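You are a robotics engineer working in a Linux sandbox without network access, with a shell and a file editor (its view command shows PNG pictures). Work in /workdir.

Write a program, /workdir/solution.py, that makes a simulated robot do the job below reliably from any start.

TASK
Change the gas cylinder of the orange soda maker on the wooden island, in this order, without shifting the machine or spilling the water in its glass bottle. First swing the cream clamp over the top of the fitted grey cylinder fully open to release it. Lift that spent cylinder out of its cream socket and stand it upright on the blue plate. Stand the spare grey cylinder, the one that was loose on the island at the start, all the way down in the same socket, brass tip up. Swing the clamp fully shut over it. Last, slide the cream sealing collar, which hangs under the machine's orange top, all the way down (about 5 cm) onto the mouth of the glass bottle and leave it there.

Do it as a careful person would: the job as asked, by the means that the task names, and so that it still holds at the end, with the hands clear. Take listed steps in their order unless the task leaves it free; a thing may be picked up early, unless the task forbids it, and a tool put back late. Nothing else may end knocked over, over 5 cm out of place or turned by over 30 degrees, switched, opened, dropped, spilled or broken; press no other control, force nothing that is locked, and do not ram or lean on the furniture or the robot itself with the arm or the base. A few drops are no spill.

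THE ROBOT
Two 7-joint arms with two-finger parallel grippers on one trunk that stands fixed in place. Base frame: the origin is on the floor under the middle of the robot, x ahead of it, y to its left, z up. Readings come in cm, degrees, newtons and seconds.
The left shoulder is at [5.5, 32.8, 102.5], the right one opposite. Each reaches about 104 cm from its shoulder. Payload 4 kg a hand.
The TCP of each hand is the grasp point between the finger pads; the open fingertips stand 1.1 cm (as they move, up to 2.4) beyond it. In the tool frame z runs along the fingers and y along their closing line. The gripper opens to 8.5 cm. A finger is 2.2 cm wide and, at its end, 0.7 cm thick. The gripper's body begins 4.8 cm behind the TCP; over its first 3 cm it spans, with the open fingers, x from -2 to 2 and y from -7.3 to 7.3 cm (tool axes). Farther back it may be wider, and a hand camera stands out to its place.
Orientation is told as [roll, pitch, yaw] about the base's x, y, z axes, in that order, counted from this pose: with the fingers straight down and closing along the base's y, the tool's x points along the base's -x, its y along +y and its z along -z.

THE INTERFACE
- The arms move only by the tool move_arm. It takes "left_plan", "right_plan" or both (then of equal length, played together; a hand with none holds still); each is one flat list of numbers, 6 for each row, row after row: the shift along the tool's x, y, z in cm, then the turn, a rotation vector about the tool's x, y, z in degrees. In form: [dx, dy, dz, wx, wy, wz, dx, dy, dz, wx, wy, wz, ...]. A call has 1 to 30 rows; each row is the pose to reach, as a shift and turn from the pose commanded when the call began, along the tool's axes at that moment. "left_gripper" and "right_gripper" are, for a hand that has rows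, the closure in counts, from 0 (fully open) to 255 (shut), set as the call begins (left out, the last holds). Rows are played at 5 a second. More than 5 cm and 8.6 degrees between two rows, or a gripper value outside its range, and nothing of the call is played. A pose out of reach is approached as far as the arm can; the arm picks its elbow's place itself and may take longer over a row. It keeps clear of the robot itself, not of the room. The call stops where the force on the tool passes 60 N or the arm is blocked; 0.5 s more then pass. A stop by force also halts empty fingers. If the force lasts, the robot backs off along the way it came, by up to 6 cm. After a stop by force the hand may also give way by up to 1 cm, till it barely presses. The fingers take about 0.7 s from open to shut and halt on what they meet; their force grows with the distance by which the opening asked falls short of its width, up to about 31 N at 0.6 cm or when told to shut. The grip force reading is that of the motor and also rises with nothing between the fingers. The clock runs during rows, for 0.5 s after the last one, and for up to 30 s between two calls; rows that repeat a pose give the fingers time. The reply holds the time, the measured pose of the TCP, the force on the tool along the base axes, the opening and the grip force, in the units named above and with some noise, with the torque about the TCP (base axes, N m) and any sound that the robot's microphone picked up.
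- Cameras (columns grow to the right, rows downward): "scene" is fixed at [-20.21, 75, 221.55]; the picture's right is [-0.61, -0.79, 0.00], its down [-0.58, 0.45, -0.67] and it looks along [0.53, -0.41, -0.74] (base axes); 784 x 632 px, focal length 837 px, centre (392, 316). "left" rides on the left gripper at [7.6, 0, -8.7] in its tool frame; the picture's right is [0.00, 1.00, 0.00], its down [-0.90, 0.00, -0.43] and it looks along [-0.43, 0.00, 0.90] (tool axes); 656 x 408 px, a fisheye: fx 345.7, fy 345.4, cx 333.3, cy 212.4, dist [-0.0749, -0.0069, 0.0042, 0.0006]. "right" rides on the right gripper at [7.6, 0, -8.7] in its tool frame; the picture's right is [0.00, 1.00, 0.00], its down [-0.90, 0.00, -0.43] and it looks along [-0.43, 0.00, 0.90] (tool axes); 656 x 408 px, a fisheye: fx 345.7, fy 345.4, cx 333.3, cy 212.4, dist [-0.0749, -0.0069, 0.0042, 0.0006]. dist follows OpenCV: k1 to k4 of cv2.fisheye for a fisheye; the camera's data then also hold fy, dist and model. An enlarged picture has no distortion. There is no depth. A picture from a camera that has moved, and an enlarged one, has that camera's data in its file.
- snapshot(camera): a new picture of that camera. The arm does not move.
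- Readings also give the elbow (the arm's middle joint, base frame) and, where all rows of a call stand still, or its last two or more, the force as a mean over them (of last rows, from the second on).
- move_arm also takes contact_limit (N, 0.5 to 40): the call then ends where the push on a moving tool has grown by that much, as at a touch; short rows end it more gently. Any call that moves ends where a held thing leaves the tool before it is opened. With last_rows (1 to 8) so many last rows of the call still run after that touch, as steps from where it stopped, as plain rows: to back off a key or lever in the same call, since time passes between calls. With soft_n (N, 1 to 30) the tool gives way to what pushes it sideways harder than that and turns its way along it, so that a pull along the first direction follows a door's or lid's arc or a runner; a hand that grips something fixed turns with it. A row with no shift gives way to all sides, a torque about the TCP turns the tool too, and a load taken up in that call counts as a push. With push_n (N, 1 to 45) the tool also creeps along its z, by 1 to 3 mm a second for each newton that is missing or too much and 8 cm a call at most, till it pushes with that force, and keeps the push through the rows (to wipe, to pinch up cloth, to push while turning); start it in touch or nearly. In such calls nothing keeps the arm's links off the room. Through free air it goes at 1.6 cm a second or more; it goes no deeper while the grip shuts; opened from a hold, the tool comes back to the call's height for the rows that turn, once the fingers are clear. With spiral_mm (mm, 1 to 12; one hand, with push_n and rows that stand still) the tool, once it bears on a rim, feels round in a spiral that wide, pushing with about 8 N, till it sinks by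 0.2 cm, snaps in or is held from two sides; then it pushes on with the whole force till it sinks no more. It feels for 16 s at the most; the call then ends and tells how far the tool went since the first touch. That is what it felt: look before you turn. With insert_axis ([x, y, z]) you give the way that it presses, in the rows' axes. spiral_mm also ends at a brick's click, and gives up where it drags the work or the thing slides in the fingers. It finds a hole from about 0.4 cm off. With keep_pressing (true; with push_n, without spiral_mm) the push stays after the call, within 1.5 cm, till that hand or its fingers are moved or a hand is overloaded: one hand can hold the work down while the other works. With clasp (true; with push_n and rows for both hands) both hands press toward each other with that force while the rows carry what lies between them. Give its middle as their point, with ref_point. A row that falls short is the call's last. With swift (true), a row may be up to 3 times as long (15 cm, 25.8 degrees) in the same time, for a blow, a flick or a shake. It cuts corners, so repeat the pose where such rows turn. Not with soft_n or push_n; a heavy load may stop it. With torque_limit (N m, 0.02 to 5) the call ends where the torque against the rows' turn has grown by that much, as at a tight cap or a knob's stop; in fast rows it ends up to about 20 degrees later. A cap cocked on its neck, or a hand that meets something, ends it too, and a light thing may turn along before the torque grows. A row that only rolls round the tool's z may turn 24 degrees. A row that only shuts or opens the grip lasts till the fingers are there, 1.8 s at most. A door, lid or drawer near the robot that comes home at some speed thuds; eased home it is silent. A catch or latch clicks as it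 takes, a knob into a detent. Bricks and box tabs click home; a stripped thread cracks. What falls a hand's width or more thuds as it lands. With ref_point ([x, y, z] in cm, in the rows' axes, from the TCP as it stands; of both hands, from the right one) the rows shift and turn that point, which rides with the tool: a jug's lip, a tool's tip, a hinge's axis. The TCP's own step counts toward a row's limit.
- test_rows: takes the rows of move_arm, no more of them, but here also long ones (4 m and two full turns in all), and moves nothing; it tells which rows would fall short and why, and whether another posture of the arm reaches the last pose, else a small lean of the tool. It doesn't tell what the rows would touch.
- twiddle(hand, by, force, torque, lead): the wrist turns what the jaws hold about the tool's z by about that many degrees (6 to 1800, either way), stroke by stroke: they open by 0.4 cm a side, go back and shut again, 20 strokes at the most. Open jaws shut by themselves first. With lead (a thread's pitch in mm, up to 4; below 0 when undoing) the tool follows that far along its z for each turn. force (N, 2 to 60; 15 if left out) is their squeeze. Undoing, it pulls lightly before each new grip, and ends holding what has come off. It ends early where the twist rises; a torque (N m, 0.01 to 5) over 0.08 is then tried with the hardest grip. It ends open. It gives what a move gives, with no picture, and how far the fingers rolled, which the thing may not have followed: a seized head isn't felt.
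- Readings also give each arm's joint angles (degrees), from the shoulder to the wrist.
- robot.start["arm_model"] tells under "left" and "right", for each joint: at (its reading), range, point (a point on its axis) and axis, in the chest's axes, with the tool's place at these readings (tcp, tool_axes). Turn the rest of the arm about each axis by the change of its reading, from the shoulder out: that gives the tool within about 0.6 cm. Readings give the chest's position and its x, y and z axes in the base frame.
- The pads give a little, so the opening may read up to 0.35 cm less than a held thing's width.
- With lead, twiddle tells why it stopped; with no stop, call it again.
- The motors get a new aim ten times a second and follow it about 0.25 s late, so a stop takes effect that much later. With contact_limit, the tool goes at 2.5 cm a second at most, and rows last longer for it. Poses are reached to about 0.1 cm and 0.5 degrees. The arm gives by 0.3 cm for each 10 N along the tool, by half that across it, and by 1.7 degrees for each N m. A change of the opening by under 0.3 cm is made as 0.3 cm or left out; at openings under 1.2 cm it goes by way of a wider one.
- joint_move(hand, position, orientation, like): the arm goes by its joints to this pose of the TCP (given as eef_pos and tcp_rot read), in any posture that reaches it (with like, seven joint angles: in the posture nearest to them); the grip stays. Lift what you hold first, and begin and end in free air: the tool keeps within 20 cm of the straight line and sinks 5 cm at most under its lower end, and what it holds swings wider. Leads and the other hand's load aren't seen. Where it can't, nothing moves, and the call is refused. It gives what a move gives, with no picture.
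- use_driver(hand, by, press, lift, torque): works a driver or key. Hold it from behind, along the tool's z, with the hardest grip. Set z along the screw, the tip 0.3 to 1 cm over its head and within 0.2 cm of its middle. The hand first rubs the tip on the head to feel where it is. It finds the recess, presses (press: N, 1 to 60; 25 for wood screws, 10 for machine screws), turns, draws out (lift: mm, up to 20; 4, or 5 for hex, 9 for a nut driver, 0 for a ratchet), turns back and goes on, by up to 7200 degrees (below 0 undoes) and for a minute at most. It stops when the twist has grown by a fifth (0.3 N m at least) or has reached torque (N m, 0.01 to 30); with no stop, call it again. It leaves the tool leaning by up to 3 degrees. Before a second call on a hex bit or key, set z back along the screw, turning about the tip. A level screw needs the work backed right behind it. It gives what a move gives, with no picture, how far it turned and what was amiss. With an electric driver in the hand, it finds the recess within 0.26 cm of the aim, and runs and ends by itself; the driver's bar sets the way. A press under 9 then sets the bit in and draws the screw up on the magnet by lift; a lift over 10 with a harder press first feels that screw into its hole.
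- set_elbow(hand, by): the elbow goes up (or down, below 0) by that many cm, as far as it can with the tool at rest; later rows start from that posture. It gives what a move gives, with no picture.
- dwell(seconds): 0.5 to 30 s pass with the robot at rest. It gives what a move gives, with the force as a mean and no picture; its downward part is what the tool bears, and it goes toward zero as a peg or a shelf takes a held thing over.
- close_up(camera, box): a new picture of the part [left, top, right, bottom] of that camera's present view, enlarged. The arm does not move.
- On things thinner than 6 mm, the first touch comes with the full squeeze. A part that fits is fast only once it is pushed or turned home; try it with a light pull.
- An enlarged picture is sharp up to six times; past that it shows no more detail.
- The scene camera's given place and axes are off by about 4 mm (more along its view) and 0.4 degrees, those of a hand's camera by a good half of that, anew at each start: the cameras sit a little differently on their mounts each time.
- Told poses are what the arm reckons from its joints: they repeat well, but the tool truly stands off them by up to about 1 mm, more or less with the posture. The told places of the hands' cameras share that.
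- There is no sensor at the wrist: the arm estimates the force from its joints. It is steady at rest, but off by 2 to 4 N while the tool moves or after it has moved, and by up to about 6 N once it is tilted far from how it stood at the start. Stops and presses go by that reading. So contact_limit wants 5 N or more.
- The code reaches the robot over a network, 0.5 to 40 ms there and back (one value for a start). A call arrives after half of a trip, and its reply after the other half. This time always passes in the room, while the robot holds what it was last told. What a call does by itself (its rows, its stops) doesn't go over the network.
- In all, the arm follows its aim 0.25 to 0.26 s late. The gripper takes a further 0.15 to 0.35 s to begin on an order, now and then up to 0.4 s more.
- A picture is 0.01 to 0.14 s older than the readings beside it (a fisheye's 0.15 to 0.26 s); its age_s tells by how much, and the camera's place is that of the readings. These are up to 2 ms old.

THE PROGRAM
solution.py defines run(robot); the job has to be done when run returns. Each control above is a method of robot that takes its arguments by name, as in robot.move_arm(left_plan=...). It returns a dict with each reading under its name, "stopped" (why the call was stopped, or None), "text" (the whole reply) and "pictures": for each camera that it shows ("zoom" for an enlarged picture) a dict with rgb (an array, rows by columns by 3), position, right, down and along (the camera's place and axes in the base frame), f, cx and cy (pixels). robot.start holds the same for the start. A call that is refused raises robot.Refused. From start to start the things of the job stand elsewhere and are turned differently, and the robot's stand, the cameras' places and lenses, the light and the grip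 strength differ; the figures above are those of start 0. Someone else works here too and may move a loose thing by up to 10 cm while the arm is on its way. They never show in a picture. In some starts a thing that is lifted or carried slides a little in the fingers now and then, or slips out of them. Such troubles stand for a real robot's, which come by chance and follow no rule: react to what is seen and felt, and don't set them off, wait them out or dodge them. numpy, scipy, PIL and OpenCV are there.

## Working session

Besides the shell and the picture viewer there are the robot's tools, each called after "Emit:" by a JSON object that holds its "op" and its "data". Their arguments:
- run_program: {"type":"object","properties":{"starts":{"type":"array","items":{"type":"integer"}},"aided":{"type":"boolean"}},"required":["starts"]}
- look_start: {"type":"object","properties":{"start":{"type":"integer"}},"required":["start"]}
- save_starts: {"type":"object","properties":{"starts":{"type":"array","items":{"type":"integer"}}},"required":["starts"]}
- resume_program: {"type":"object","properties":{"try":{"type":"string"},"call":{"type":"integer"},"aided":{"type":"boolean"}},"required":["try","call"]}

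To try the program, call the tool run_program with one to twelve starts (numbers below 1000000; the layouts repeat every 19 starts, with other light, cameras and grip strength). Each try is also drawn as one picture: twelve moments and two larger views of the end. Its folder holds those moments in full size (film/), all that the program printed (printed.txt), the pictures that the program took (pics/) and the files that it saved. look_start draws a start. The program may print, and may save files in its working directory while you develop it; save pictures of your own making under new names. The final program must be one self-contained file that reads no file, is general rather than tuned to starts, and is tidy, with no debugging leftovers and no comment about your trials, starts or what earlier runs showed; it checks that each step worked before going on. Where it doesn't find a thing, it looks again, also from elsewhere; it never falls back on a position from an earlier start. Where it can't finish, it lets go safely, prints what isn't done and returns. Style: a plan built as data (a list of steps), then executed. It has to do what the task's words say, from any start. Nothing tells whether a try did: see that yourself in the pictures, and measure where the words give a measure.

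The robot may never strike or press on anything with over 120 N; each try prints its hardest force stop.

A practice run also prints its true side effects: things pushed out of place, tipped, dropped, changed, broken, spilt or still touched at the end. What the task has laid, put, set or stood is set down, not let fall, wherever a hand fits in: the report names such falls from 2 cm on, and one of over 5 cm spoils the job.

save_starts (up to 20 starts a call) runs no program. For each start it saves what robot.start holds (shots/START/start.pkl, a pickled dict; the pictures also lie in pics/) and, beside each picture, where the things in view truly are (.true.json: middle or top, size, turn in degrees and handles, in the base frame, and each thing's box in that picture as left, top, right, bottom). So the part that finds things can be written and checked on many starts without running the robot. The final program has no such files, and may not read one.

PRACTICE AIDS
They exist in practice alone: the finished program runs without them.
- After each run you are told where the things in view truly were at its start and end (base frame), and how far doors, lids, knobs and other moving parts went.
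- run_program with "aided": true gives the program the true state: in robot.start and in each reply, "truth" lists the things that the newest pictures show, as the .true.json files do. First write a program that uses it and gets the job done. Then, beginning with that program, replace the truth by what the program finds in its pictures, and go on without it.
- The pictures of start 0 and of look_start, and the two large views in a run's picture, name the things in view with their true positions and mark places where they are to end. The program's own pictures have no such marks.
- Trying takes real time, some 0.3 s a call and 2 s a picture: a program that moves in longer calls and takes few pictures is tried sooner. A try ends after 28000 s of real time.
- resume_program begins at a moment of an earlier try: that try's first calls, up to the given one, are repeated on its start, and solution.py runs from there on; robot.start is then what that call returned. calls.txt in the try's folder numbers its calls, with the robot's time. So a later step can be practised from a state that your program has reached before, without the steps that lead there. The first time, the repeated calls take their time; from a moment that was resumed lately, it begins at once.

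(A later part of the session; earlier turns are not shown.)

```bash
cd /workdir; wc -l src/*.py; cat src/a_head.py src/b_things.py
```

```text
   80 src/a_head.py
  164 src/b_things.py
  199 src/c_vision.py
   91 src/d_find.py
  188 src/e_arm.py
  111 src/f_hand.py
  165 src/g_plan.py
  147 src/h_world.py
  209 src/i_carry.py
  183 src/j_steps.py
 1537 total
"""Change the gas cylinder of the soda maker.

The things are found by fitting their outlines to the camera pictures. Every motion is
rehearsed on a model of the arm and of the things before it is made, and every step of PLAN
is checked by sight or touch before the next one begins. Lengths are in cm, angles in
degrees, forces in N. Heights of parts are counted from the island's top.
"""
import itertools
import warnings
from contextlib import suppress
from dataclasses import dataclass, replace
from typing import Callable

import cv2
import numpy as np
from scipy import ndimage
from scipy.sparse import csr_matrix
from scipy.sparse.csgraph import dijkstra
from scipy.spatial import ConvexHull
from scipy.spatial.transform import Rotation

UP = np.array([0.0, 0.0, 1.0])
WORKTOP = 91.0              # height of the island's top
WORK_AREA = ((5.0, 115.0), (-95.0, 95.0))

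# Gas cylinder: (height, radius) along its outline.
BODY_PROFILE = [(0.0, 2.75), (0.3, 3.0), (23.4, 3.0), (25.0, 2.8), (26.0, 2.42), (26.9, 1.8), (27.5, 1.1)]
TIP_PROFILE = [(27.5, 1.05), (30.0, 1.05)]
CYLINDER_RADIUS, CYLINDER_WEIGHT = 3.0, 12.0
GRIP_HEIGHT, HIGHEST_GRIP = 19.0, 22.0

PLATE_RADIUS, PLATE_RIM, PLATE_FLOOR = 10.5, 2.1, 0.5

# Machine frame: origin under the socket's middle, x toward the bottle, z up.
SOCKET_FLOOR, SOCKET_RIM, SOCKET_RADIUS = 1.8, 4.8, 3.85
HINGE = np.array([3.8, 0.0, 33.5])
CLAMP_THICKNESS, CLAMP_OPEN = 1.5, 100.0
COLLAR_TRAVEL = 5.3
HANDLE_TOP = np.array([19.0, 0.0, 27.2])


class Trouble(Exception):
    """A step cannot be finished."""


class Changed(Exception):
    """Things are not as the running step assumed, so it has to begin anew."""


# ---------------------------------------------------------------- geometry

def unit(vector):
    return vector / np.maximum(np.linalg.norm(vector, axis=-1, keepdims=True), 1e-9)


def wrap(angle):
    return (angle + 180.0) % 360.0 - 180.0


def turn(axis, angle):
    """Rotation matrices about one axis, for an array of angles."""
    x, y, z = axis
    cross = np.array([[0.0, -z, y], [z, 0.0, -x], [-y, x, 0.0]])
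    angle = np.radians(angle)[..., None, None]
    return np.eye(3) + np.sin(angle) * cross + (1.0 - np.cos(angle)) * (cross @ cross)


def aim(yaw, pitch=0.0, roll=0.0):
    """Tool axes with the fingers heading along yaw, dipped by pitch, the camera on top."""
    level = np.array([[0.0, 0.0, 1.0], [0.0, -1.0, 0.0], [1.0, 0.0, 0.0]])
    return turn(UP, yaw) @ turn((0, 1, 0), pitch) @ level @ turn(UP, roll)


def heading(yaw):
    return turn(UP, yaw)[..., 0]


def rotation_between(first, second):
    """Rotation vector in degrees, in the first frame's axes, that leads to the second."""
    return Rotation.from_matrix(first.T @ second).as_rotvec(degrees=True)


# ---------------------------------------------------------------- models of the things

class Solid:
    """A convex part, known by its corner points."""

    def __init__(self, points):
        hull = ConvexHull(points)
        self.points = points[hull.vertices]
        self.faces = np.unique(hull.equations.round(4), axis=0)

    @classmethod
    def turned(cls, profile, x=0.0, y=0.0, sides=36):
        around = heading(np.arange(sides) * 360.0 / sides)
        return cls(np.vstack([around * radius + [x, y, height] for height, radius in profile]))

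    @classmethod
    def block(cls, low, high, rounding):
        ball = unit(np.array([p for p in itertools.product((-1, -0.4, 0, 0.4, 1), repeat=3)
                              if max(np.abs(p)) == 1]))
        corners = itertools.product(*zip(np.add(low, rounding), np.subtract(high, rounding)))
        return cls(np.vstack([corner + rounding * ball for corner in np.array(list(corners))]))

    def outline(self, eye, spacing):
        """Points along the silhouette seen from eye, and the silhouette's direction there."""
        rays = unit(self.points - eye)
        ahead = unit(rays.mean(axis=0))
        right = unit(np.cross(ahead, [0.01, 0.02, 1.0]))
        flat = rays @ np.array([right, np.cross(ahead, right)]).T / np.maximum(rays @ ahead, 0.05)[:, None]
        loop = self.points[cv2.convexHull(flat.astype(np.float32) * 1000, returnPoints=False)[:, 0]]
        loop = np.vstack([loop, loop[:1]])
        sides = np.diff(loop, axis=0)
        run = np.r_[0.0, np.cumsum(np.linalg.norm(sides, axis=1))]
        at = np.arange(spacing / 2, run[-1], spacing)
        side = np.searchsorted(run, at) - 1
        along = unit(sides[side])
        return loop[side] + along * (at - run[side])[:, None], along

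    def hides(self, eye, points):
        """Whether the part lies between eye and each point."""
        height = self.faces[:, :3] @ eye + self.faces[:, 3]
        slope = (points - eye) @ self.faces[:, :3].T
        share = -height / np.where(np.abs(slope) < 1e-9, 1e-9, slope)
        enter = np.where(slope < 0, share, 0.0).max(axis=1)
        leave = np.where(slope >= 0, share, 1.0).min(axis=1)
        return (enter < leave) & (enter < 1.0 - 0.1 / np.linalg.norm(points - eye, axis=1))


BODY, TIP = Solid.turned(BODY_PROFILE), Solid.turned(TIP_PROFILE, sides=24)
DISH = Solid.turned([(1.8, PLATE_RADIUS), (PLATE_RIM, PLATE_RADIUS)], sides=60)
FRAME = [Solid.block((4.2, -6.85, 29.7), (16.2, 6.85, 33.5), 0.95),
         Solid.block((-4.7, -6.95, 0.0), (18.8, 6.95, SOCKET_FLOOR), 0.75),
         Solid.turned([(SOCKET_FLOOR, SOCKET_RADIUS), (SOCKET_RIM, SOCKET_RADIUS)]),
         Solid.turned([(SOCKET_FLOOR, 0.7), (29.7, 0.7)], 5.3, 6.0, 12),
         Solid.turned([(SOCKET_FLOOR, 0.7), (29.7, 0.7)], 5.3, -6.0, 12),
         Solid.turned([(33.5, 1.95), (34.1, 1.95)], 11.2, 0.0, 24)]
CLAMP = Solid.block((-8.0, -2.2, -CLAMP_THICKNESS), (-0.2, 2.2, 0.0), 0.25)
COLLAR = [Solid.turned([(25.55, 3.2), (27.2, 3.2)], 12.2),
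          Solid(Solid.turned([(15.4, 0.75), (20.75, 0.75)], 26.45, 0.0, 12).points[:, ::-1])]


def prism(centre, bottom, top, radius=0.0, half=(0.0, 0.0), yaw=0.0):
    """An upright obstacle: a rectangle, grown by radius, between two heights."""
    return [centre[0], centre[1], np.cos(np.radians(yaw)), np.sin(np.radians(yaw)), *half, radius, bottom, top]


@dataclass(frozen=True)
class Thing:
    """Every kind has parts to be seen, obstacles to be avoided, and the hits and doubt of a fit."""
    x: float = 0.0
    y: float = 0.0
    z: float = WORKTOP

    @property
    def place(self):
        return np.array([self.x, self.y, self.z])

    def at(self, place):
        return replace(self, x=place[0], y=place[1], z=place[2])

    def distance(self, place):
        return np.hypot(self.x - place[0], self.y - place[1])


@dataclass(frozen=True)
class Cylinder(Thing):
    """Its place is the middle of its foot; it leans toward x and y by the given angles."""
    lean_x: float = 0.0
    lean_y: float = 0.0

    LEAST_HITS = 28
    DOUBT = {"x": 1.0, "y": 1.0, "z": 0.25}

    @property
    def axes(self):
        return Rotation.from_rotvec([-self.lean_y, self.lean_x, 0.0], degrees=True).as_matrix()

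    @property
    def lean(self):
        return np.hypot(self.lean_x, self.lean_y)

    def parts(self):
        axes = self.axes
        return [(BODY, axes, self.place), (TIP, axes, self.place)]

    def obstacles(self, without=()):
        return [prism(self.place, self.z, self.z + height, radius)
                for height, radius in ((25.3, CYLINDER_RADIUS), (27.0, 2.2), (30.0, 1.1))]


@dataclass(frozen=True)
class Plate(Thing):
    LEAST_HITS = 25
    DOUBT = {"x": 1.0, "y": 1.0}

    def parts(self):
        return [(DISH, np.eye(3), self.place)]

    def obstacles(self, without=()):
        return [prism(self.place, self.z, self.z + PLATE_RIM, PLATE_RADIUS)]


@dataclass(frozen=True)
class Machine(Thing):
    yaw: float = 0.0
    clamp: float = 0.0
    collar: float = 0.0

    LEAST_HITS = 80
    DOUBT = {"x": 0.8, "y": 0.8, "z": 0.25, "yaw": 1.5}

    @property
    def axes(self):
        return turn(UP, self.yaw)

    def point(self, local):
        return self.place + np.asarray(local) @ self.axes.T

    @property
    def fitted(self):
        return Cylinder(self.x, self.y, self.z + SOCKET_FLOOR)

    def parts(self):
        axes = self.axes
        return ([(solid, axes, self.place) for solid in FRAME]
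                + [(CLAMP, axes @ turn((0, 1, 0), self.clamp), self.point(HINGE))]
                + [(solid, axes, self.place - self.collar * UP) for solid in COLLAR])

    def obstacles(self, without=()):
        def shape(x, y, bottom, top, radius=0.0, half=(0.0, 0.0)):
            return prism(self.point((x, y, 0.0)), self.z + bottom, self.z + top, radius, half, self.yaw)

        swept = CLAMP.points @ turn((0, 1, 0), self.clamp).T + HINGE
        low, high = swept.min(axis=0), swept.max(axis=0)
        shapes = {
            "frame": [shape(6.9, 0, 0, SOCKET_FLOOR, half=(11.75, 7.0)),
                      shape(0, 0, 0, SOCKET_RIM, SOCKET_RADIUS),
                      shape(5.3, 6, 0, 30.0, 0.7), shape(5.3, -6, 0, 30.0, 0.7),
                      shape(10.2, 0, 29.7, 33.5, 0.95, (5.05, 5.9)), shape(11.2, 0, 33.0, 34.5, 2.0),
                      shape(12.2, 0, 0, 16.0, 4.4), shape(12.2, 0, 0, 30.0, 3.5)],
            "clamp": [shape((low[0] + high[0]) / 2, 0, low[2], high[2], half=((high[0] - low[0]) / 2, 2.25))],
            "handle": [shape(18.0, 0, 25.5 - self.collar, 27.1 - self.collar, half=(3.0, 0.8))]}
        return [item for name, items in shapes.items() if name not in without for item in items]
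```

```bash
cd /workdir; cat src/e_arm.py src/f_hand.py
```

```text
# ---------------------------------------------------------------- model of an arm

OPEN_GAP = 8.5
TRAVEL_MARGIN = 4.5
ELBOW_WEIGHT, WRIST_WEIGHT, HAND_WEIGHT = 19.4, 19.1, 10.7      # the arm's weight, shared out to three points
SHOULDER_TORQUE = 34.4                          # N m, with a small reserve
HAND_BULK = [0, 1, 8, 9, 16, 18, 20, 21, 23]    # the few spheres that outline the hand
LINKS = list(range(24, 33))                     # forearm, elbow and upper arm


def hand_spheres(gap):
    """The gripper with its camera as spheres (x, y, z, radius) in the tool frame."""
    shut = 1.0 - min(gap / OPEN_GAP, 1.0)
    tip = 1.1 + 1.3 * np.sin(shut * np.pi / 2)
    paired = [(0.0, gap / 2 + 0.35, tip - 0.9, 1.1), (0.0, gap / 2 + 0.55, tip - 2.6, 1.15),
              (0.0, gap / 2 + 1.6, tip - 4.8, 1.6), (0.0, 5.8 - 2.6 * shut, -6.5 + 1.8 * shut, 1.8),
              (0.0, 5.6 - 0.9 * shut, -8.8 + 2.3 * shut, 1.7), (0.0, 3.2 - 2.2 * shut, -5.8 + 1.2 * shut, 1.9),
              (0.0, 1.8, -7.4, 2.6), (5.5, 2.5, -15.2, 2.4)]
    single = [(0.0, 0.0, z, 4.0) for z in (-12.0, -15.0, -18.0)] + [(0.0, 0.0, z, 4.5) for z in (-22.0, -26.0)]
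    single += [(0.0, 0.0, -31.0, 5.8), (-4.0, 0.0, -10.1, 2.4), (8.1, 0.0, -9.9, 2.2)]
    return np.array([(x, side * y, z, radius) for x, y, z, radius in paired for side in (1, -1)] + single)


def chain(points, directions, angles):
    """Turn an arm about its joints' axes: the hand's turn and shift, and where the axes then lie."""
    axes, shift, new_points, new_directions = np.eye(3), np.zeros((*angles.shape[:-1], 3)), [], []
    for index, (point, direction) in enumerate(zip(points, directions)):
        new_points.append(axes @ point + shift)
        new_directions.append(axes @ direction + 0.0 * shift)
        axes = axes @ turn(direction, angles[..., index])
        shift = new_points[-1] - axes @ point
    return axes, shift, np.stack(new_points, -2), np.stack(new_directions, -2)


class ArmModel:
    """Kinematics of one arm, which stands straight up at zero. All methods work on arrays of postures."""

    def __init__(self, start, side):
        given = start["arm_model"][side]
        chest, origin = np.array(start["chest axes"]).T, np.array(start["chest position"])
        self.low, self.high = np.array(given["range"]).T
        self.low[3] = 15.0      # a straight elbow can hardly be steered
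        axes, shift, points, directions = chain(np.array(given["point"]) @ chest.T + origin,
                                                unit(np.array(given["axis"]) @ chest.T), -np.array(given["at"]))
        self.directions = np.rint(directions)
        self.senses = self.directions.sum(axis=1)
        self.upright_tool = np.rint(axes @ chest @ np.array(given["tool_axes"]).T)
        self.shoulder = np.r_[points[0, :2], points[1, 2]]
        top = (axes @ (chest @ given["tcp"] + origin) + shift)[2]
        self.upper, self.lower, self.hand = np.diff([*points[[1, 3, 5], 2], top])
        self.points = self.shoulder + np.cumsum([0, 0, 0, self.upper, 0, self.lower, 0])[:, None] * UP

    def forward(self, joints):
        """TCP, tool axes, and the places of the joints."""
        axes, shift, points, _ = chain(self.points, self.directions, joints)
        return axes @ (self.points[-1] + self.hand * UP) + shift, axes @ self.upright_tool, points

    def posture(self, position, axes, swivel=0.0, wrist=-1.0):
        """Elbow-up joint angles for tool poses, with the upper arm rolled by swivel; NaN out of reach."""
        reach = position - self.hand * axes[..., 2] - self.shoulder
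        with np.errstate(invalid="ignore"):
            bend = np.arccos(((reach ** 2).sum(-1) - self.upper ** 2 - self.lower ** 2) / (2 * self.upper * self.lower))
            ahead = self.lower * np.sin(bend) * np.cos(np.radians(swivel))
            aside = self.lower * np.sin(bend) * np.sin(np.radians(swivel))
            along = self.upper + self.lower * np.cos(bend)
            lean = np.arccos(reach[..., 2] / np.hypot(ahead, along)) - np.arctan2(ahead, along)
            swing = (np.arctan2(reach[..., 1], reach[..., 0])
                     - np.arctan2(aside, ahead * np.cos(lean) + along * np.sin(lean)))
        swing, lean, bend = np.degrees([swing, lean, bend])
        forearm = turn(UP, swing) @ turn((0, 1, 0), lean) @ turn(UP, swivel + 0 * bend) @ turn((0, 1, 0), bend)
        rest = np.swapaxes(forearm, -1, -2) @ axes @ self.upright_tool.T
        wrist_joints = np.degrees([np.arctan2(wrist * rest[..., 1, 2], wrist * rest[..., 0, 2]),
                                   wrist * np.arccos(np.clip(rest[..., 2, 2], -1, 1)),
                                   np.arctan2(wrist * rest[..., 2, 1], -wrist * rest[..., 2, 0])])
        return np.stack([wrap(swing), lean, swivel + 0 * bend, bend, *wrist_joints], -1) * self.senses

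    def shoulder_torque(self, joints, load):
        """What the arm's own weight and a load ask of the joint that raises the upper arm, in N m."""
        tcp, _, points = self.forward(joints)
        moment = (ELBOW_WEIGHT * (points[..., 3, :] - self.shoulder) + WRIST_WEIGHT * (points[..., 5, :] - self.shoulder)
                  + (HAND_WEIGHT + load) * (tcp - self.shoulder))
        return np.abs((moment * heading(joints[..., 0] * self.senses[0])).sum(axis=-1)) / 100.0

    def slack(self, joints):
        """Distance of each posture from the nearest joint limit."""
        return np.minimum(joints - self.low, self.high - joints).min(axis=-1)

    def spheres(self, joints, gap):
        """The hand, then the forearm and the upper arm, as spheres in the base frame."""
        tcp, tool, points = self.forward(joints)
        hand = hand_spheres(gap)
        links = [(3, 5, share, 4.9) for share in (0.8, 0.62, 0.44, 0.26)] + [(3, 3, 0.0, 7.0)]
        links += [(1, 3, share, 5.4) for share in (0.8, 0.6, 0.4, 0.2)]
        links += [(1, 1, 0.0, 6.5)]
        first, second, share, radius = map(np.array, zip(*links))
        centres = np.concatenate([tcp[..., None, :] + hand[:, :3] @ np.swapaxes(tool, -1, -2),
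                                  points[..., first, :] + share[:, None] * (points[..., second, :] - points[..., first, :])],
                                 axis=-2)
        radii = np.broadcast_to(np.r_[hand[:, 3], radius], centres.shape[:-1])
        return np.concatenate([centres, radii[..., None]], axis=-1)


def distances(spheres, obstacles):
    """Gap between every sphere and the nearest of the prisms."""
    x, y, z, size = np.moveaxis(spheres.astype(np.float32), -1, 0)
    nearest = np.full(x.shape, 99.0, np.float32)
    for middle_x, middle_y, cos, sin, half_x, half_y, radius, bottom, top in np.array(obstacles, np.float32):
        along = np.abs((x - middle_x) * cos + (y - middle_y) * sin) - half_x
        across = np.abs((y - middle_y) * cos - (x - middle_x) * sin) - half_y
        beside = np.maximum(np.hypot(np.maximum(along, 0), np.maximum(across, 0)) - radius, 0)
        nearest = np.minimum(nearest, np.hypot(beside, np.maximum(np.maximum(bottom - z, z - top), 0)))
    return nearest - size


class Space:
    """What one arm has to keep clear of: the things, the island, the robot and the room."""

    def __init__(self, model, obstacles, other_arm):
        self.model, self.obstacles = model, obstacles
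        self.surroundings = [prism(ball, ball[2] - ball[3], ball[2] + ball[3], ball[3])
                             for ball in other_arm[HAND_BULK + LINKS]]
        self.surroundings += [prism((-5.5, 0), 0.0, 150.0, 3.0), prism((-2, 0), 147.0, 162.0, half=(8.5, 8.5)),
                              prism(model.shoulder * [1, -1, 1], 0.0, 108.0, 6.0),
                              prism((0, 0), 0.0, WORKTOP - 2.0, 400.0),
                              prism((-125, 0), 0.0, 250.0, half=(100.0, 300.0)),
                              prism((0, 205), 0.0, 250.0, half=(300.0, 100.0)),
                              prism((0, -205), 0.0, 250.0, half=(300.0, 100.0))]

    def clearance(self, joints, gap):
        """Least room around the arm in each posture; nearness to a joint's limit counts as little room.

        The links' places are less sure than the hand's, so their room is counted short.
        """
        spheres = self.model.spheres(joints, gap)
        room = distances(spheres, self.obstacles)
        room[..., LINKS] -= 1.5
        around = distances(spheres[..., HAND_BULK + LINKS, :], self.surroundings) - 2.0
        hand, upper_arm = spheres[..., HAND_BULK, None, :], spheres[..., None, -4:, :]
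        own = np.linalg.norm(hand[..., :3] - upper_arm[..., :3], axis=-1) - hand[..., 3] - upper_arm[..., 3] - 2.0
        return np.nan_to_num(np.min([room[..., :-1].min(axis=-1), around.min(axis=-1), own.min(axis=(-1, -2)),
                                     self.model.slack(joints) / 3.0], axis=0), nan=-9.0)

    def route(self, start, goal, gap):
        """Postures that lead from start to goal through free air, joined by straight joint motion."""
        ends = np.array([start, goal])
        room_at_ends = self.clearance(ends, gap)

        def free(postures):
            from_ends = joint_distance(postures[:, None], ends)
            wanted = np.minimum((room_at_ends - 0.4 + 0.08 * from_ends).min(axis=1), TRAVEL_MARGIN)
            return self.clearance(postures, gap) >= wanted

        random = np.random.default_rng(0)
        for spread in (25.0, 45.0, 70.0):
            stops = start + random.uniform(-0.2, 1.2, (500, 1)).clip(0, 1) * (goal - start)
            stops += random.normal(0.0, spread, stops.shape) * random.uniform(0.15, 1.0, (len(stops), 1))
            nodes = np.vstack([ends, stops[free(stops)][:200]])
            lengths, proven = joint_distance(nodes[:, None], nodes) + 5.0, set()
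            for _ in range(700):
                _, path = shortest(lengths, 0, 1)
                if not path:
                    break
                for first, second in zip(path, path[1:]):
                    if (first, second) not in proven:
                        count = int(lengths[first, second] / 1.5) + 2
                        if not free(np.linspace(nodes[first], nodes[second], count)).all():
                            lengths[first, second] = lengths[second, first] = 0.0
                            break
                        proven.add((first, second))
                else:
                    return nodes[path]
        raise Trouble("the arm finds no free way")


def joint_distance(first, second):
    """Difference of postures in degrees, where the joints that swing more of the arm count more."""
    return np.linalg.norm((first - second) * [1.0, 1.0, 0.7, 0.8, 0.45, 0.45, 0.2], axis=-1)


def shortest(lengths, source, target):
    """Length and nodes of the shortest way through a graph; no nodes if there is none."""
    totals, previous = dijkstra(csr_matrix(lengths), indices=source, return_predecessors=True)
    path = [target] if np.isfinite(totals[target]) else []
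    while path and path[-1] != source:
        path.append(previous[path[-1]])
    return totals[target], path[::-1]


# ---------------------------------------------------------------- driving an arm

HANGING = np.diag([-1.0, 1.0, -1.0])    # tool axes at which the told orientation is zero
OPEN, SHUT = 0, 255


class Hand:
    """One arm of the robot, with its latest readings."""

    def __init__(self, robot, side):
        self.robot, self.side = robot, side
        self.model = ArmModel(robot.start, side)
        self.clicks = 0
        self.inserted = 0.0     # how far the fingers have to draw back to be in free air
        self.read(robot.start)

    def read(self, reply):
        self.position, angles, self.joints, self.force, self.gap = (
            np.array(reply[f"{self.side}_{name}"], float)
            for name in ("eef_pos", "tcp_rot", "joint angles", "ft_force", "finger_gap"))
        self.axes = Rotation.from_euler("xyz", angles, degrees=True).as_matrix() @ HANGING
        self.clicks += "heard: click" in reply["text"]
        self.stopped = reply["stopped"]

    @property
    def spheres(self):
        return self.model.spheres(self.joints, self.gap) + np.r_[self.position - self.model.forward(self.joints)[0], 0.0]

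    @property
    def yaw(self):
        return np.degrees(np.arctan2(self.axes[1, 2], self.axes[0, 2]))

    @property
    def posture(self):
        """The model's joint angles for the present pose; they differ a little from the real arm's."""
        _, _, swivel, _, _, bend, _ = self.joints * self.model.senses
        posture = self.model.posture(self.position, self.axes, swivel, np.sign(bend))
        return posture if np.abs(posture - self.joints).max() < 20.0 else self.joints

    def viewpoint(self, x, y, z, yaw, pitch):
        """Posture for a pose that is given for the left hand and mirrored for the right."""
        mirror = np.sign(self.model.shoulder[1])
        return self.model.posture(np.array([x, mirror * y, z]), aim(mirror * yaw, pitch), 0.0, 1.0)

    def move(self, poses, step=2.0, closure=None, **limits):
        """Lead the tool through poses (position, axes), step cm to a row; False if it was stopped."""
        rows, (position, axes) = [], (self.position, self.axes)
        for next_position, next_axes in poses:
            twist = rotation_between(axes, next_axes)
            count = int(max(np.linalg.norm(next_position - position), np.linalg.norm(twist) / 2.0) / step) + 1
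            rows += [(position + share * (next_position - position),
                      axes @ Rotation.from_rotvec(share * twist, degrees=True).as_matrix())
                     for share in np.arange(1, count + 1) / count]
            position, axes = next_position, next_axes
        if closure is not None:
            limits[f"{self.side}_gripper"] = closure
        for first in range(0, len(rows), 30):
            plan = [float(number) for position, axes in rows[first:first + 30]
                    for number in (*(position - self.position) @ self.axes, *rotation_between(self.axes, axes))]
            self.read(self.robot.move_arm(**{f"{self.side}_plan": plan}, **limits))
            if self.stopped:
                return False
        return True

    def shift(self, offset, step=2.0, **limits):
        return self.move([(self.position + offset, self.axes)], step, **limits)

    def advance(self, position, axes):
        """Feel the way forward to a pose among the things."""
        start = self.position
        arrived = self.move([(position, axes)] * 2, 0.5, contact_limit=8.0)
        self.inserted += (self.position - start) @ self.axes[:, 2]
        if not arrived:
            raise Changed(f"the {self.side} hand met something")

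    def withdraw(self):
        if self.inserted > 0.0:
            self.shift(-self.inserted * self.axes[:, 2], 1.0)
        self.inserted = 0.0

    def pause(self):
        """Stand still, so that the force is read at rest and a picture is sharp."""
        self.read(self.robot.dwell(seconds=0.5))

    def set_fingers(self, closure):
        self.move([(self.position, self.axes)] * 8, closure=closure)

    def lift_elbow(self):
        """Undo the elbow's drift, so that the arm keeps the posture that was planned."""
        if abs(self.joints[2]) > 8.0:
            self.read(self.robot.set_elbow(hand=self.side, by=5.0))

    def swing_to(self, joints):
        position, axes, _ = self.model.forward(joints)
        with warnings.catch_warnings():
            warnings.simplefilter("ignore")
            angles = Rotation.from_matrix(axes @ HANGING).as_euler("xyz", degrees=True)
        self.read(self.robot.joint_move(hand=self.side, position=position.tolist(),
                                        orientation=angles.tolist(), like=joints.tolist()))
        if self.stopped:
            raise Trouble(f"the {self.side} arm met something on its way")

    def press_home(self, clicks_before, depth):
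        """Press down in small steps, by depth at most, until a click was heard and the part stands firm."""
        lowest, enough = self.position[2] - depth, min(self.force[2] + 30.0, 48.0)
        while self.position[2] > lowest and self.force[2] < enough and not self.stopped:
            if self.clicks > clicks_before:
                enough = min(enough, self.force[2] + 5.0)
            self.move([(self.position - 0.15 * UP, self.axes)] * 3)
```

```bash
cd /workdir; cat src/g_plan.py src/h_world.py
```

```text
# ---------------------------------------------------------------- planning pushes

STICK = np.array([1.1, 1.25, 1.2])      # half sizes of the shut fingertips, along the tool's axes
STICK_MIDDLE = 1.4                      # how far their middle lies beyond the TCP
STAND_OFF = 10.0


def clamp_stroke(start, end):
    """Points of the clamp to be touched, with its normals there, from just clear of it to the end angle."""
    face = -1.0 if end > start else 1.0
    angles = np.r_[start, np.linspace(start, end, 10)]
    swing = turn((0, 1, 0), angles)
    normals = face * swing @ UP
    points = HINGE - (7.5 - 0.008 * angles)[:, None] * swing[..., 0] + (face < 0) * CLAMP_THICKNESS * normals
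    points[0] += (1.1 + 0.25 * face) * normals[0]
    return points, normals


def collar_stroke(start, end):
    depths = np.r_[start - 1.3, np.linspace(start, end, 3)]
    return HANDLE_TOP - depths[:, None] * UP, np.tile(UP, (len(depths), 1))


def stick_path(machine, stroke, axes):
    """TCP places for a push with shut fingers: the way in, the stroke, and the way out."""
    points, normals = stroke
    points, normals = np.vstack([points, points[-1] + 1.8 * normals[-1]]), np.vstack([normals, normals[-1]])
    normals = normals @ machine.axes.T
    ahead = axes[..., None, :, 2]
    touching = machine.point(points) + normals * (np.abs(normals @ axes) @ STICK)[..., None] - STICK_MIDDLE * ahead
    back = np.array([1.0, 0.65, 0.3])[:, None] * STAND_OFF * ahead
    return np.concatenate([touching[..., :1, :] - back, touching, touching[..., -1:, :] - back[..., ::-1, :]], axis=-2)


def plan_push(space, joints, machine, stroke, slants, rolls):
    """Merit, tool axes and first posture of the best way for one arm to make the stroke from beside the machine."""
    side, slant, pitch, roll, swivel, wrist = np.array(list(itertools.product(
        (-1, 1), slants, (0, 10, 20, 30, 45), rolls, (0, -25, 25, -50, 50), (-1, 1))), float).T
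    axes = aim(machine.yaw + side * (90.0 + slant), pitch, roll)
    postures = space.model.posture(stick_path(machine, stroke, axes), axes[:, None], swivel[:, None], wrist[:, None])
    smooth = np.abs(np.diff(postures, axis=1)).max(axis=(1, 2)) < 30.0
    room = np.full(postures.shape[:2], -9.0)
    room[smooth] = np.minimum(space.clearance(postures[smooth], 0.0), 2.5)
    merit = (0.6 * room.min(axis=1) + room.mean(axis=1) + 0.015 * np.abs(postures[..., 5]).min(axis=1).clip(0, 25)
             - 0.012 * (pitch + np.abs(roll)) - 0.004 * (np.abs(slant) + np.abs(swivel))
             - 0.002 * joint_distance(postures[:, 0], joints))
    merit = np.where(room.min(axis=1) > 0.3, merit, -np.inf)
    best = merit.argmax()
    return merit[best], axes[best], postures[best, 0]


# ---------------------------------------------------------------- planning carries

CELL = 2.5
YAWS = np.arange(-162.0, 163.0, 6.0)
LOW_CARRY = 1.5
LOAD = np.array([(0, 0, height, CYLINDER_RADIUS) for height in (3, 10, 17, 24)] + [(0, 0, 29.0, 1.2)])


def grasp_pose(feet, yaws, back=0.0):
    """Poses of a level hand round upright cylinders, or drawn back from there."""
    return feet + GRIP_HEIGHT * UP - back * heading(yaws), aim(yaws)


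@dataclass(frozen=True)
class Way:
    """Places of a carried cylinder's foot, with the hand's yaw at each."""
    cost: float
    feet: np.ndarray
    yaws: np.ndarray


class CarryMap:
    """Where one arm, with its elbow swung out by swivel, can hold a cylinder upright low over the island."""

    def __init__(self, space, swivel, machine, island):
        self.space, self.swivel, self.table = space, swivel, machine.z
        self.edges = ConvexHull(island[:, :2]).equations
        low, high = (np.rint((bound - machine.place) / CELL) for bound in (island.min(axis=0), island.max(axis=0)))
        cells = np.stack(np.meshgrid(*(np.arange(low[k] - 3, high[k] + 4) for k in (0, 1)), [0.0], indexing="ij"), -1)
        self.feet = self.raised(machine.place + CELL * cells.reshape(-1, 3))
        room = self.room(self.feet[:, None], YAWS)
        toll = 1.0 + 0.5 * np.maximum(5.5 - room, 0.0) ** 2 + self.strain(self.feet[:, None], YAWS)
        toll += (0.5 * (self.feet[:, 2] - self.table - LOW_CARRY) + 2.0 * self.overhang(self.feet).clip(0, 4))[:, None]
        self.toll = np.where(room > 0.4, toll, np.inf).reshape(*cells.shape[:2], len(YAWS))

    def overhang(self, places):
        """How far places lie outside the part of the island that things have been seen on."""
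        return (places[..., :2] @ self.edges[:, :2].T + self.edges[:, 2]).max(axis=-1)

    def raised(self, places):
        """The places at carrying height, which rises over the plate and the socket."""
        heights = np.full(len(places), self.table + LOW_CARRY)
        for shape in self.space.obstacles:
            if shape[-1] < self.table + 10.0:
                gap = distances(np.c_[places[:, :2], np.tile([shape[-1], CYLINDER_RADIUS], (len(places), 1))], [shape])
                heights = np.maximum(heights, shape[-1] + 1.0 - 1.3 * np.maximum(gap - 2.5, 0.0))
        return np.c_[places[:, :2], heights]

    def postures(self, feet, yaws, back=0.0):
        return self.space.model.posture(*grasp_pose(feet, yaws, back), self.swivel)

    def clearance(self, postures, gap):
        room = np.full(postures.shape[:-1], -9.0)
        usable = self.space.model.slack(postures) > 0.0
        room[usable] = self.space.clearance(postures[usable], gap)
        return room

    def strain(self, feet, yaws):
        """Cost of a nearly straight elbow or wrist, and of a reach at which the shoulder can hardly lift the load."""
        postures = self.postures(feet, yaws)
        straight = 0.002 * (np.maximum([60.0, 30.0] - np.abs(postures[..., [3, 5]]), 0.0) ** 2).sum(axis=-1)
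        reserve = SHOULDER_TORQUE - self.space.model.shoulder_torque(postures, CYLINDER_WEIGHT)
        return np.where(reserve > 0.0, straight + np.maximum(2.0 - reserve, 0.0) ** 2, np.inf)

    def room(self, feet, yaws):
        tall = [shape for shape in self.space.obstacles if shape[-1] >= self.table + 10.0]
        tall.append(prism(self.space.model.shoulder, 0.0, 140.0, 8.0))
        load = distances(np.concatenate([feet, 0.0 * feet[..., :1]], axis=-1)[..., None, :] + LOAD, tall).min(axis=-1)
        return np.minimum(self.clearance(self.postures(feet, yaws), 2 * CYLINDER_RADIUS), load)

    def access(self, places):
        """Cost, for each place and yaw, of reaching round a standing cylinder with open fingers."""
        room = np.min([self.clearance(self.postures(places[:, None], YAWS, back), OPEN_GAP)
                       for back in np.linspace(0.0, STAND_OFF, 4)], axis=0)
        cost = 1.0 + 12.0 * np.maximum(3.5 - room, 0.0) ** 2 + 8.0 * self.strain(places[:, None], YAWS)
        return np.where(room > 0.4, cost, np.inf)

    def free_places(self):
        """Places on the island where a cylinder may stand for a while."""
        places = self.feet[self.overhang(self.feet) < -1.0] * [1, 1, 0] + self.table * UP
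        return places[distances(np.c_[places + UP, 0.0 * places[:, 0]], self.space.obstacles) > 7.0]

    def nodes(self, places):
        nearest = np.linalg.norm(places[:, None, :2] - self.feet[:, :2], axis=-1).argmin(axis=1)
        return nearest[:, None] * len(YAWS) + np.arange(len(YAWS))

    def way(self, start, start_costs, goals, goal_costs):
        """The cheapest way from start to one of the goals, given the costs of each yaw at both ends; or None."""
        source, sink = self.toll.size, self.toll.size + 1
        index = np.arange(self.toll.size).reshape(self.toll.shape)
        links = [(np.full(len(YAWS), source), self.nodes(start[None]), start_costs),
                 (self.nodes(goals), np.full(goal_costs.shape, sink), goal_costs)]
        for step in filter(any, itertools.product((-1, 0, 1), repeat=3)):
            first = tuple(slice(max(-move, 0), size - max(move, 0)) for move, size in zip(step, index.shape))
            second = tuple(slice(max(move, 0), size - max(-move, 0)) for move, size in zip(step, index.shape))
            links.append((index[first], index[second], self.toll[second] * np.linalg.norm(np.multiply(step, [CELL, CELL, 1.5]))))
        tails, heads, costs = (np.concatenate([link[k].ravel() for link in links]) for k in range(3))
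        real = np.isfinite(costs)
        cost, path = shortest(csr_matrix((costs[real], (tails[real], heads[real])), (sink + 1, sink + 1)), source, sink)
        if not path:
            return None
        cells, turns = np.divmod(path[1:-1], len(YAWS))
        goal = goals[np.linalg.norm(goals[:, :2] - self.feet[cells[-1], :2], axis=1).argmin()]
        coarse = np.c_[self.feet[cells, :2], YAWS[turns]]
        coarse = np.vstack([[*start[:2], coarse[0, 2]], coarse[1:-1], [*goal[:2], coarse[-1, 2]]])
        dense = ndimage.zoom(coarse, (3, 1), order=1, mode="nearest")
        for blur in (4.0, 2.0, 0.5):
            smooth = ndimage.gaussian_filter1d(np.pad(dense, ((16, 16), (0, 0)), "reflect", reflect_type="odd"), blur, axis=0)
            feet, yaws = self.raised(smooth[16:-16]), smooth[16:-16, 2]
            if self.room(feet, yaws).min() > min(self.room(self.raised(dense), dense[:, 2]).min() - 0.2, 2.0):
                break
        return Way(cost, feet, yaws)


# ---------------------------------------------------------------- knowing the scene

REST = (44.0, 40.0, 141.0, -10.0, 35.0)     # x, y, z, yaw and pitch of a hand that is out of the way
VIEWPOINTS = [(38.0, 52.0, 141.0, 15.0, 55.0), (52.0, 22.0, 141.0, -20.0, 45.0),
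              (62.0, 50.0, 141.0, -25.0, 50.0), (28.0, 58.0, 141.0, 45.0, 50.0)]
UNSEEN = prism((85.0, 0.0), 0.0, WORKTOP + 35.0, half=(57.0, 150.0))    # where things may be, until all are found
MOVED = 2.0                                 # a thing seen this far from its known place has been moved
CLOSE = 55.0                                # within this distance a hand's camera measures well
TITLES = {"machine": "soda maker", "plate": "blue plate", "spare": "spare cylinder", "spent": "spent cylinder"}


class World:
    """What is known of the things and the arms, and the means to look and to get about."""

    def __init__(self, robot):
        self.robot = robot
        self.hands = [Hand(robot, "left"), Hand(robot, "right")]
        self.things = {}
        self.grip = None                    # the hold on a cylinder, while one is in a hand
        self.socket = None                  # where the fitted cylinder stood, as the hand that took it saw it
        self.island = np.zeros((0, 3))      # points of the island's top on which something has stood
        self.scene_correction = np.zeros(3)

    @property
    def machine(self):
        return self.things["machine"]

    @property
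    def surveyed(self):
        return len(self.things) == len(TITLES)

    @property
    def free_hands(self):
        return [hand for hand in self.hands if not (self.grip and self.grip.hand is hand)]

    def other(self, hand):
        return self.hands[hand is self.hands[0]]

    def others(self, name):
        return [thing for key, thing in self.things.items() if key != name]

    def obstacles(self, without=()):
        """The things as obstacles, leaving out the named things and parts of the machine."""
        return [shape for name, thing in self.things.items() if name not in without for shape in thing.obstacles(without)]

    def note(self, name, thing):
        """Record where a standing thing is."""
        self.things[name] = thing
        footprint = (thing.point([(x, y, 0.0) for x in (-4.7, 18.8) for y in (-7.0, 7.0)]) if name == "machine"
                     else thing.place + (9.0 if name == "plate" else 5.0) * AROUND)
        self.island = np.vstack([self.island, footprint])

    def support(self, name):
        """What a cylinder stands on with its whole foot: "socket", "plate", "island" or None."""
        foot, table = self.things[name].place, self.machine.z
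        beside = distances(np.array([[*foot[:2], table + 1.0, CYLINDER_RADIUS]]), self.obstacles((name,)))[0]
        for title, over, height in (("socket", self.machine.distance(foot) < 1.5, SOCKET_FLOOR),
                                    ("plate", self.things["plate"].distance(foot) < 3.5, PLATE_FLOOR),
                                    ("island", beside > 0.0, 0.0)):
            if over and abs(foot[2] - table - height) < 0.7:
                return title
        return None

    def space(self, hand, without=(), other_at_rest=True):
        other = self.other(hand)
        return Space(hand.model, self.obstacles(without) + [UNSEEN] * (not self.surveyed),
                     other.model.spheres(other.viewpoint(*REST), OPEN_GAP) if other_at_rest else other.spheres)

    def travel(self, hand, goal):
        """Take an empty hand to a posture, looking again on the way wherever it nears a thing."""
        hand.withdraw()
        stops = self.space(hand, other_at_rest=False).route(hand.posture, goal, hand.gap)
        for first, second in zip(stops, stops[1:]):
            for joints in np.linspace(first, second, int(joint_distance(first, second) / 22.0) + 2)[1:]:
                if self.surveyed and distances(hand.model.spheres(joints, hand.gap), self.obstacles()).min() < 12.0:
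                    self.look(hand)
                hand.swing_to(joints)

    def resting(self, hand):
        return joint_distance(hand.joints, hand.viewpoint(*REST)) < 10.0

    def rest(self, hand):
        if not self.resting(hand):
            self.travel(hand, hand.viewpoint(*REST))

    def go_to_work(self, hand, posture, closure):
        self.rest(self.other(hand))
        self.travel(hand, posture)
        hand.set_fingers(closure)

    def picture(self, hand=None):
        """A new picture from a hand's camera, or else from the scene camera."""
        if hand:
            hand.pause()
        camera = hand.side if hand else "scene"
        return Picture(self.robot.snapshot(camera=camera)["pictures"][camera],
                       np.vstack([each.spheres for each in self.hands]), 0.0 if hand else self.scene_correction)

    def find(self, name, pictures, reach=14.0):
        """Fit a known thing where it was, or else seek it nearby."""
        thing, others = self.things[name], self.others(name)
        middle = thing.point((10.2, 0.0, 0.0)) if name == "machine" else thing.place
        return (sighting(pictures, thing, thing.DOUBT, others)
                or seek(pictures, thing, middle[:2, None] + [-reach, reach], others))

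    def look(self, hand, needed=None, own=None):
        """Check the standing things in new pictures; the needed one has to be seen."""
        pictures, changes = [own or self.picture(hand), self.picture()], []
        for name, thing in list(self.things.items()):
            if self.grip and name == self.grip.name:
                continue
            found = self.find(name, pictures)
            if not found and name == needed:
                found = self.find(name, [self.picture(self.other(hand))])
                if not found:
                    self.search(name, thing)
                    raise Changed(f"the {TITLES[name]} had to be sought from elsewhere")
            if found and found.thing.distance(thing.place) > MOVED:
                changes.append(TITLES[name])
                self.note(name, replace(found.thing, z=thing.z))
            elif found and found.distance < CLOSE and (found.exact or name == needed):
                self.things[name] = replace(found.thing, z=thing.z)
        if changes:
            raise Changed(f"moved: the {' and the '.join(changes)}")

    def search(self, name, kind, pictures=()):
        """Find a thing anywhere on the island, taking the free hands to new viewpoints until it is seen."""
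        pictures = list(pictures)
        for viewpoint in [None] * bool(pictures) + [REST] + VIEWPOINTS:
            if viewpoint:
                for hand in self.free_hands:
                    with suppress(Trouble):
                        self.travel(hand, hand.viewpoint(*viewpoint))
                pictures += [self.picture()] + [self.picture(hand) for hand in self.free_hands]
            found = seek(pictures[-6:], kind, WORK_AREA, self.others(name))
            if found:
                return self.note(name, found.thing)
        raise Trouble(f"the {TITLES[name]} is nowhere to be seen")

    def align_scene_camera(self, picture):
        """Correct the scene camera's place, so that it sees the machine where the hands do."""
        found = fit(picture, self.machine, {"x": 1.5, "y": 1.5, "yaw": 0.5}, self.others("machine"))
        if found.convincing:
            self.scene_correction = self.scene_correction + self.machine.place - found.thing.place
            picture.eye += self.machine.place - found.thing.place
```

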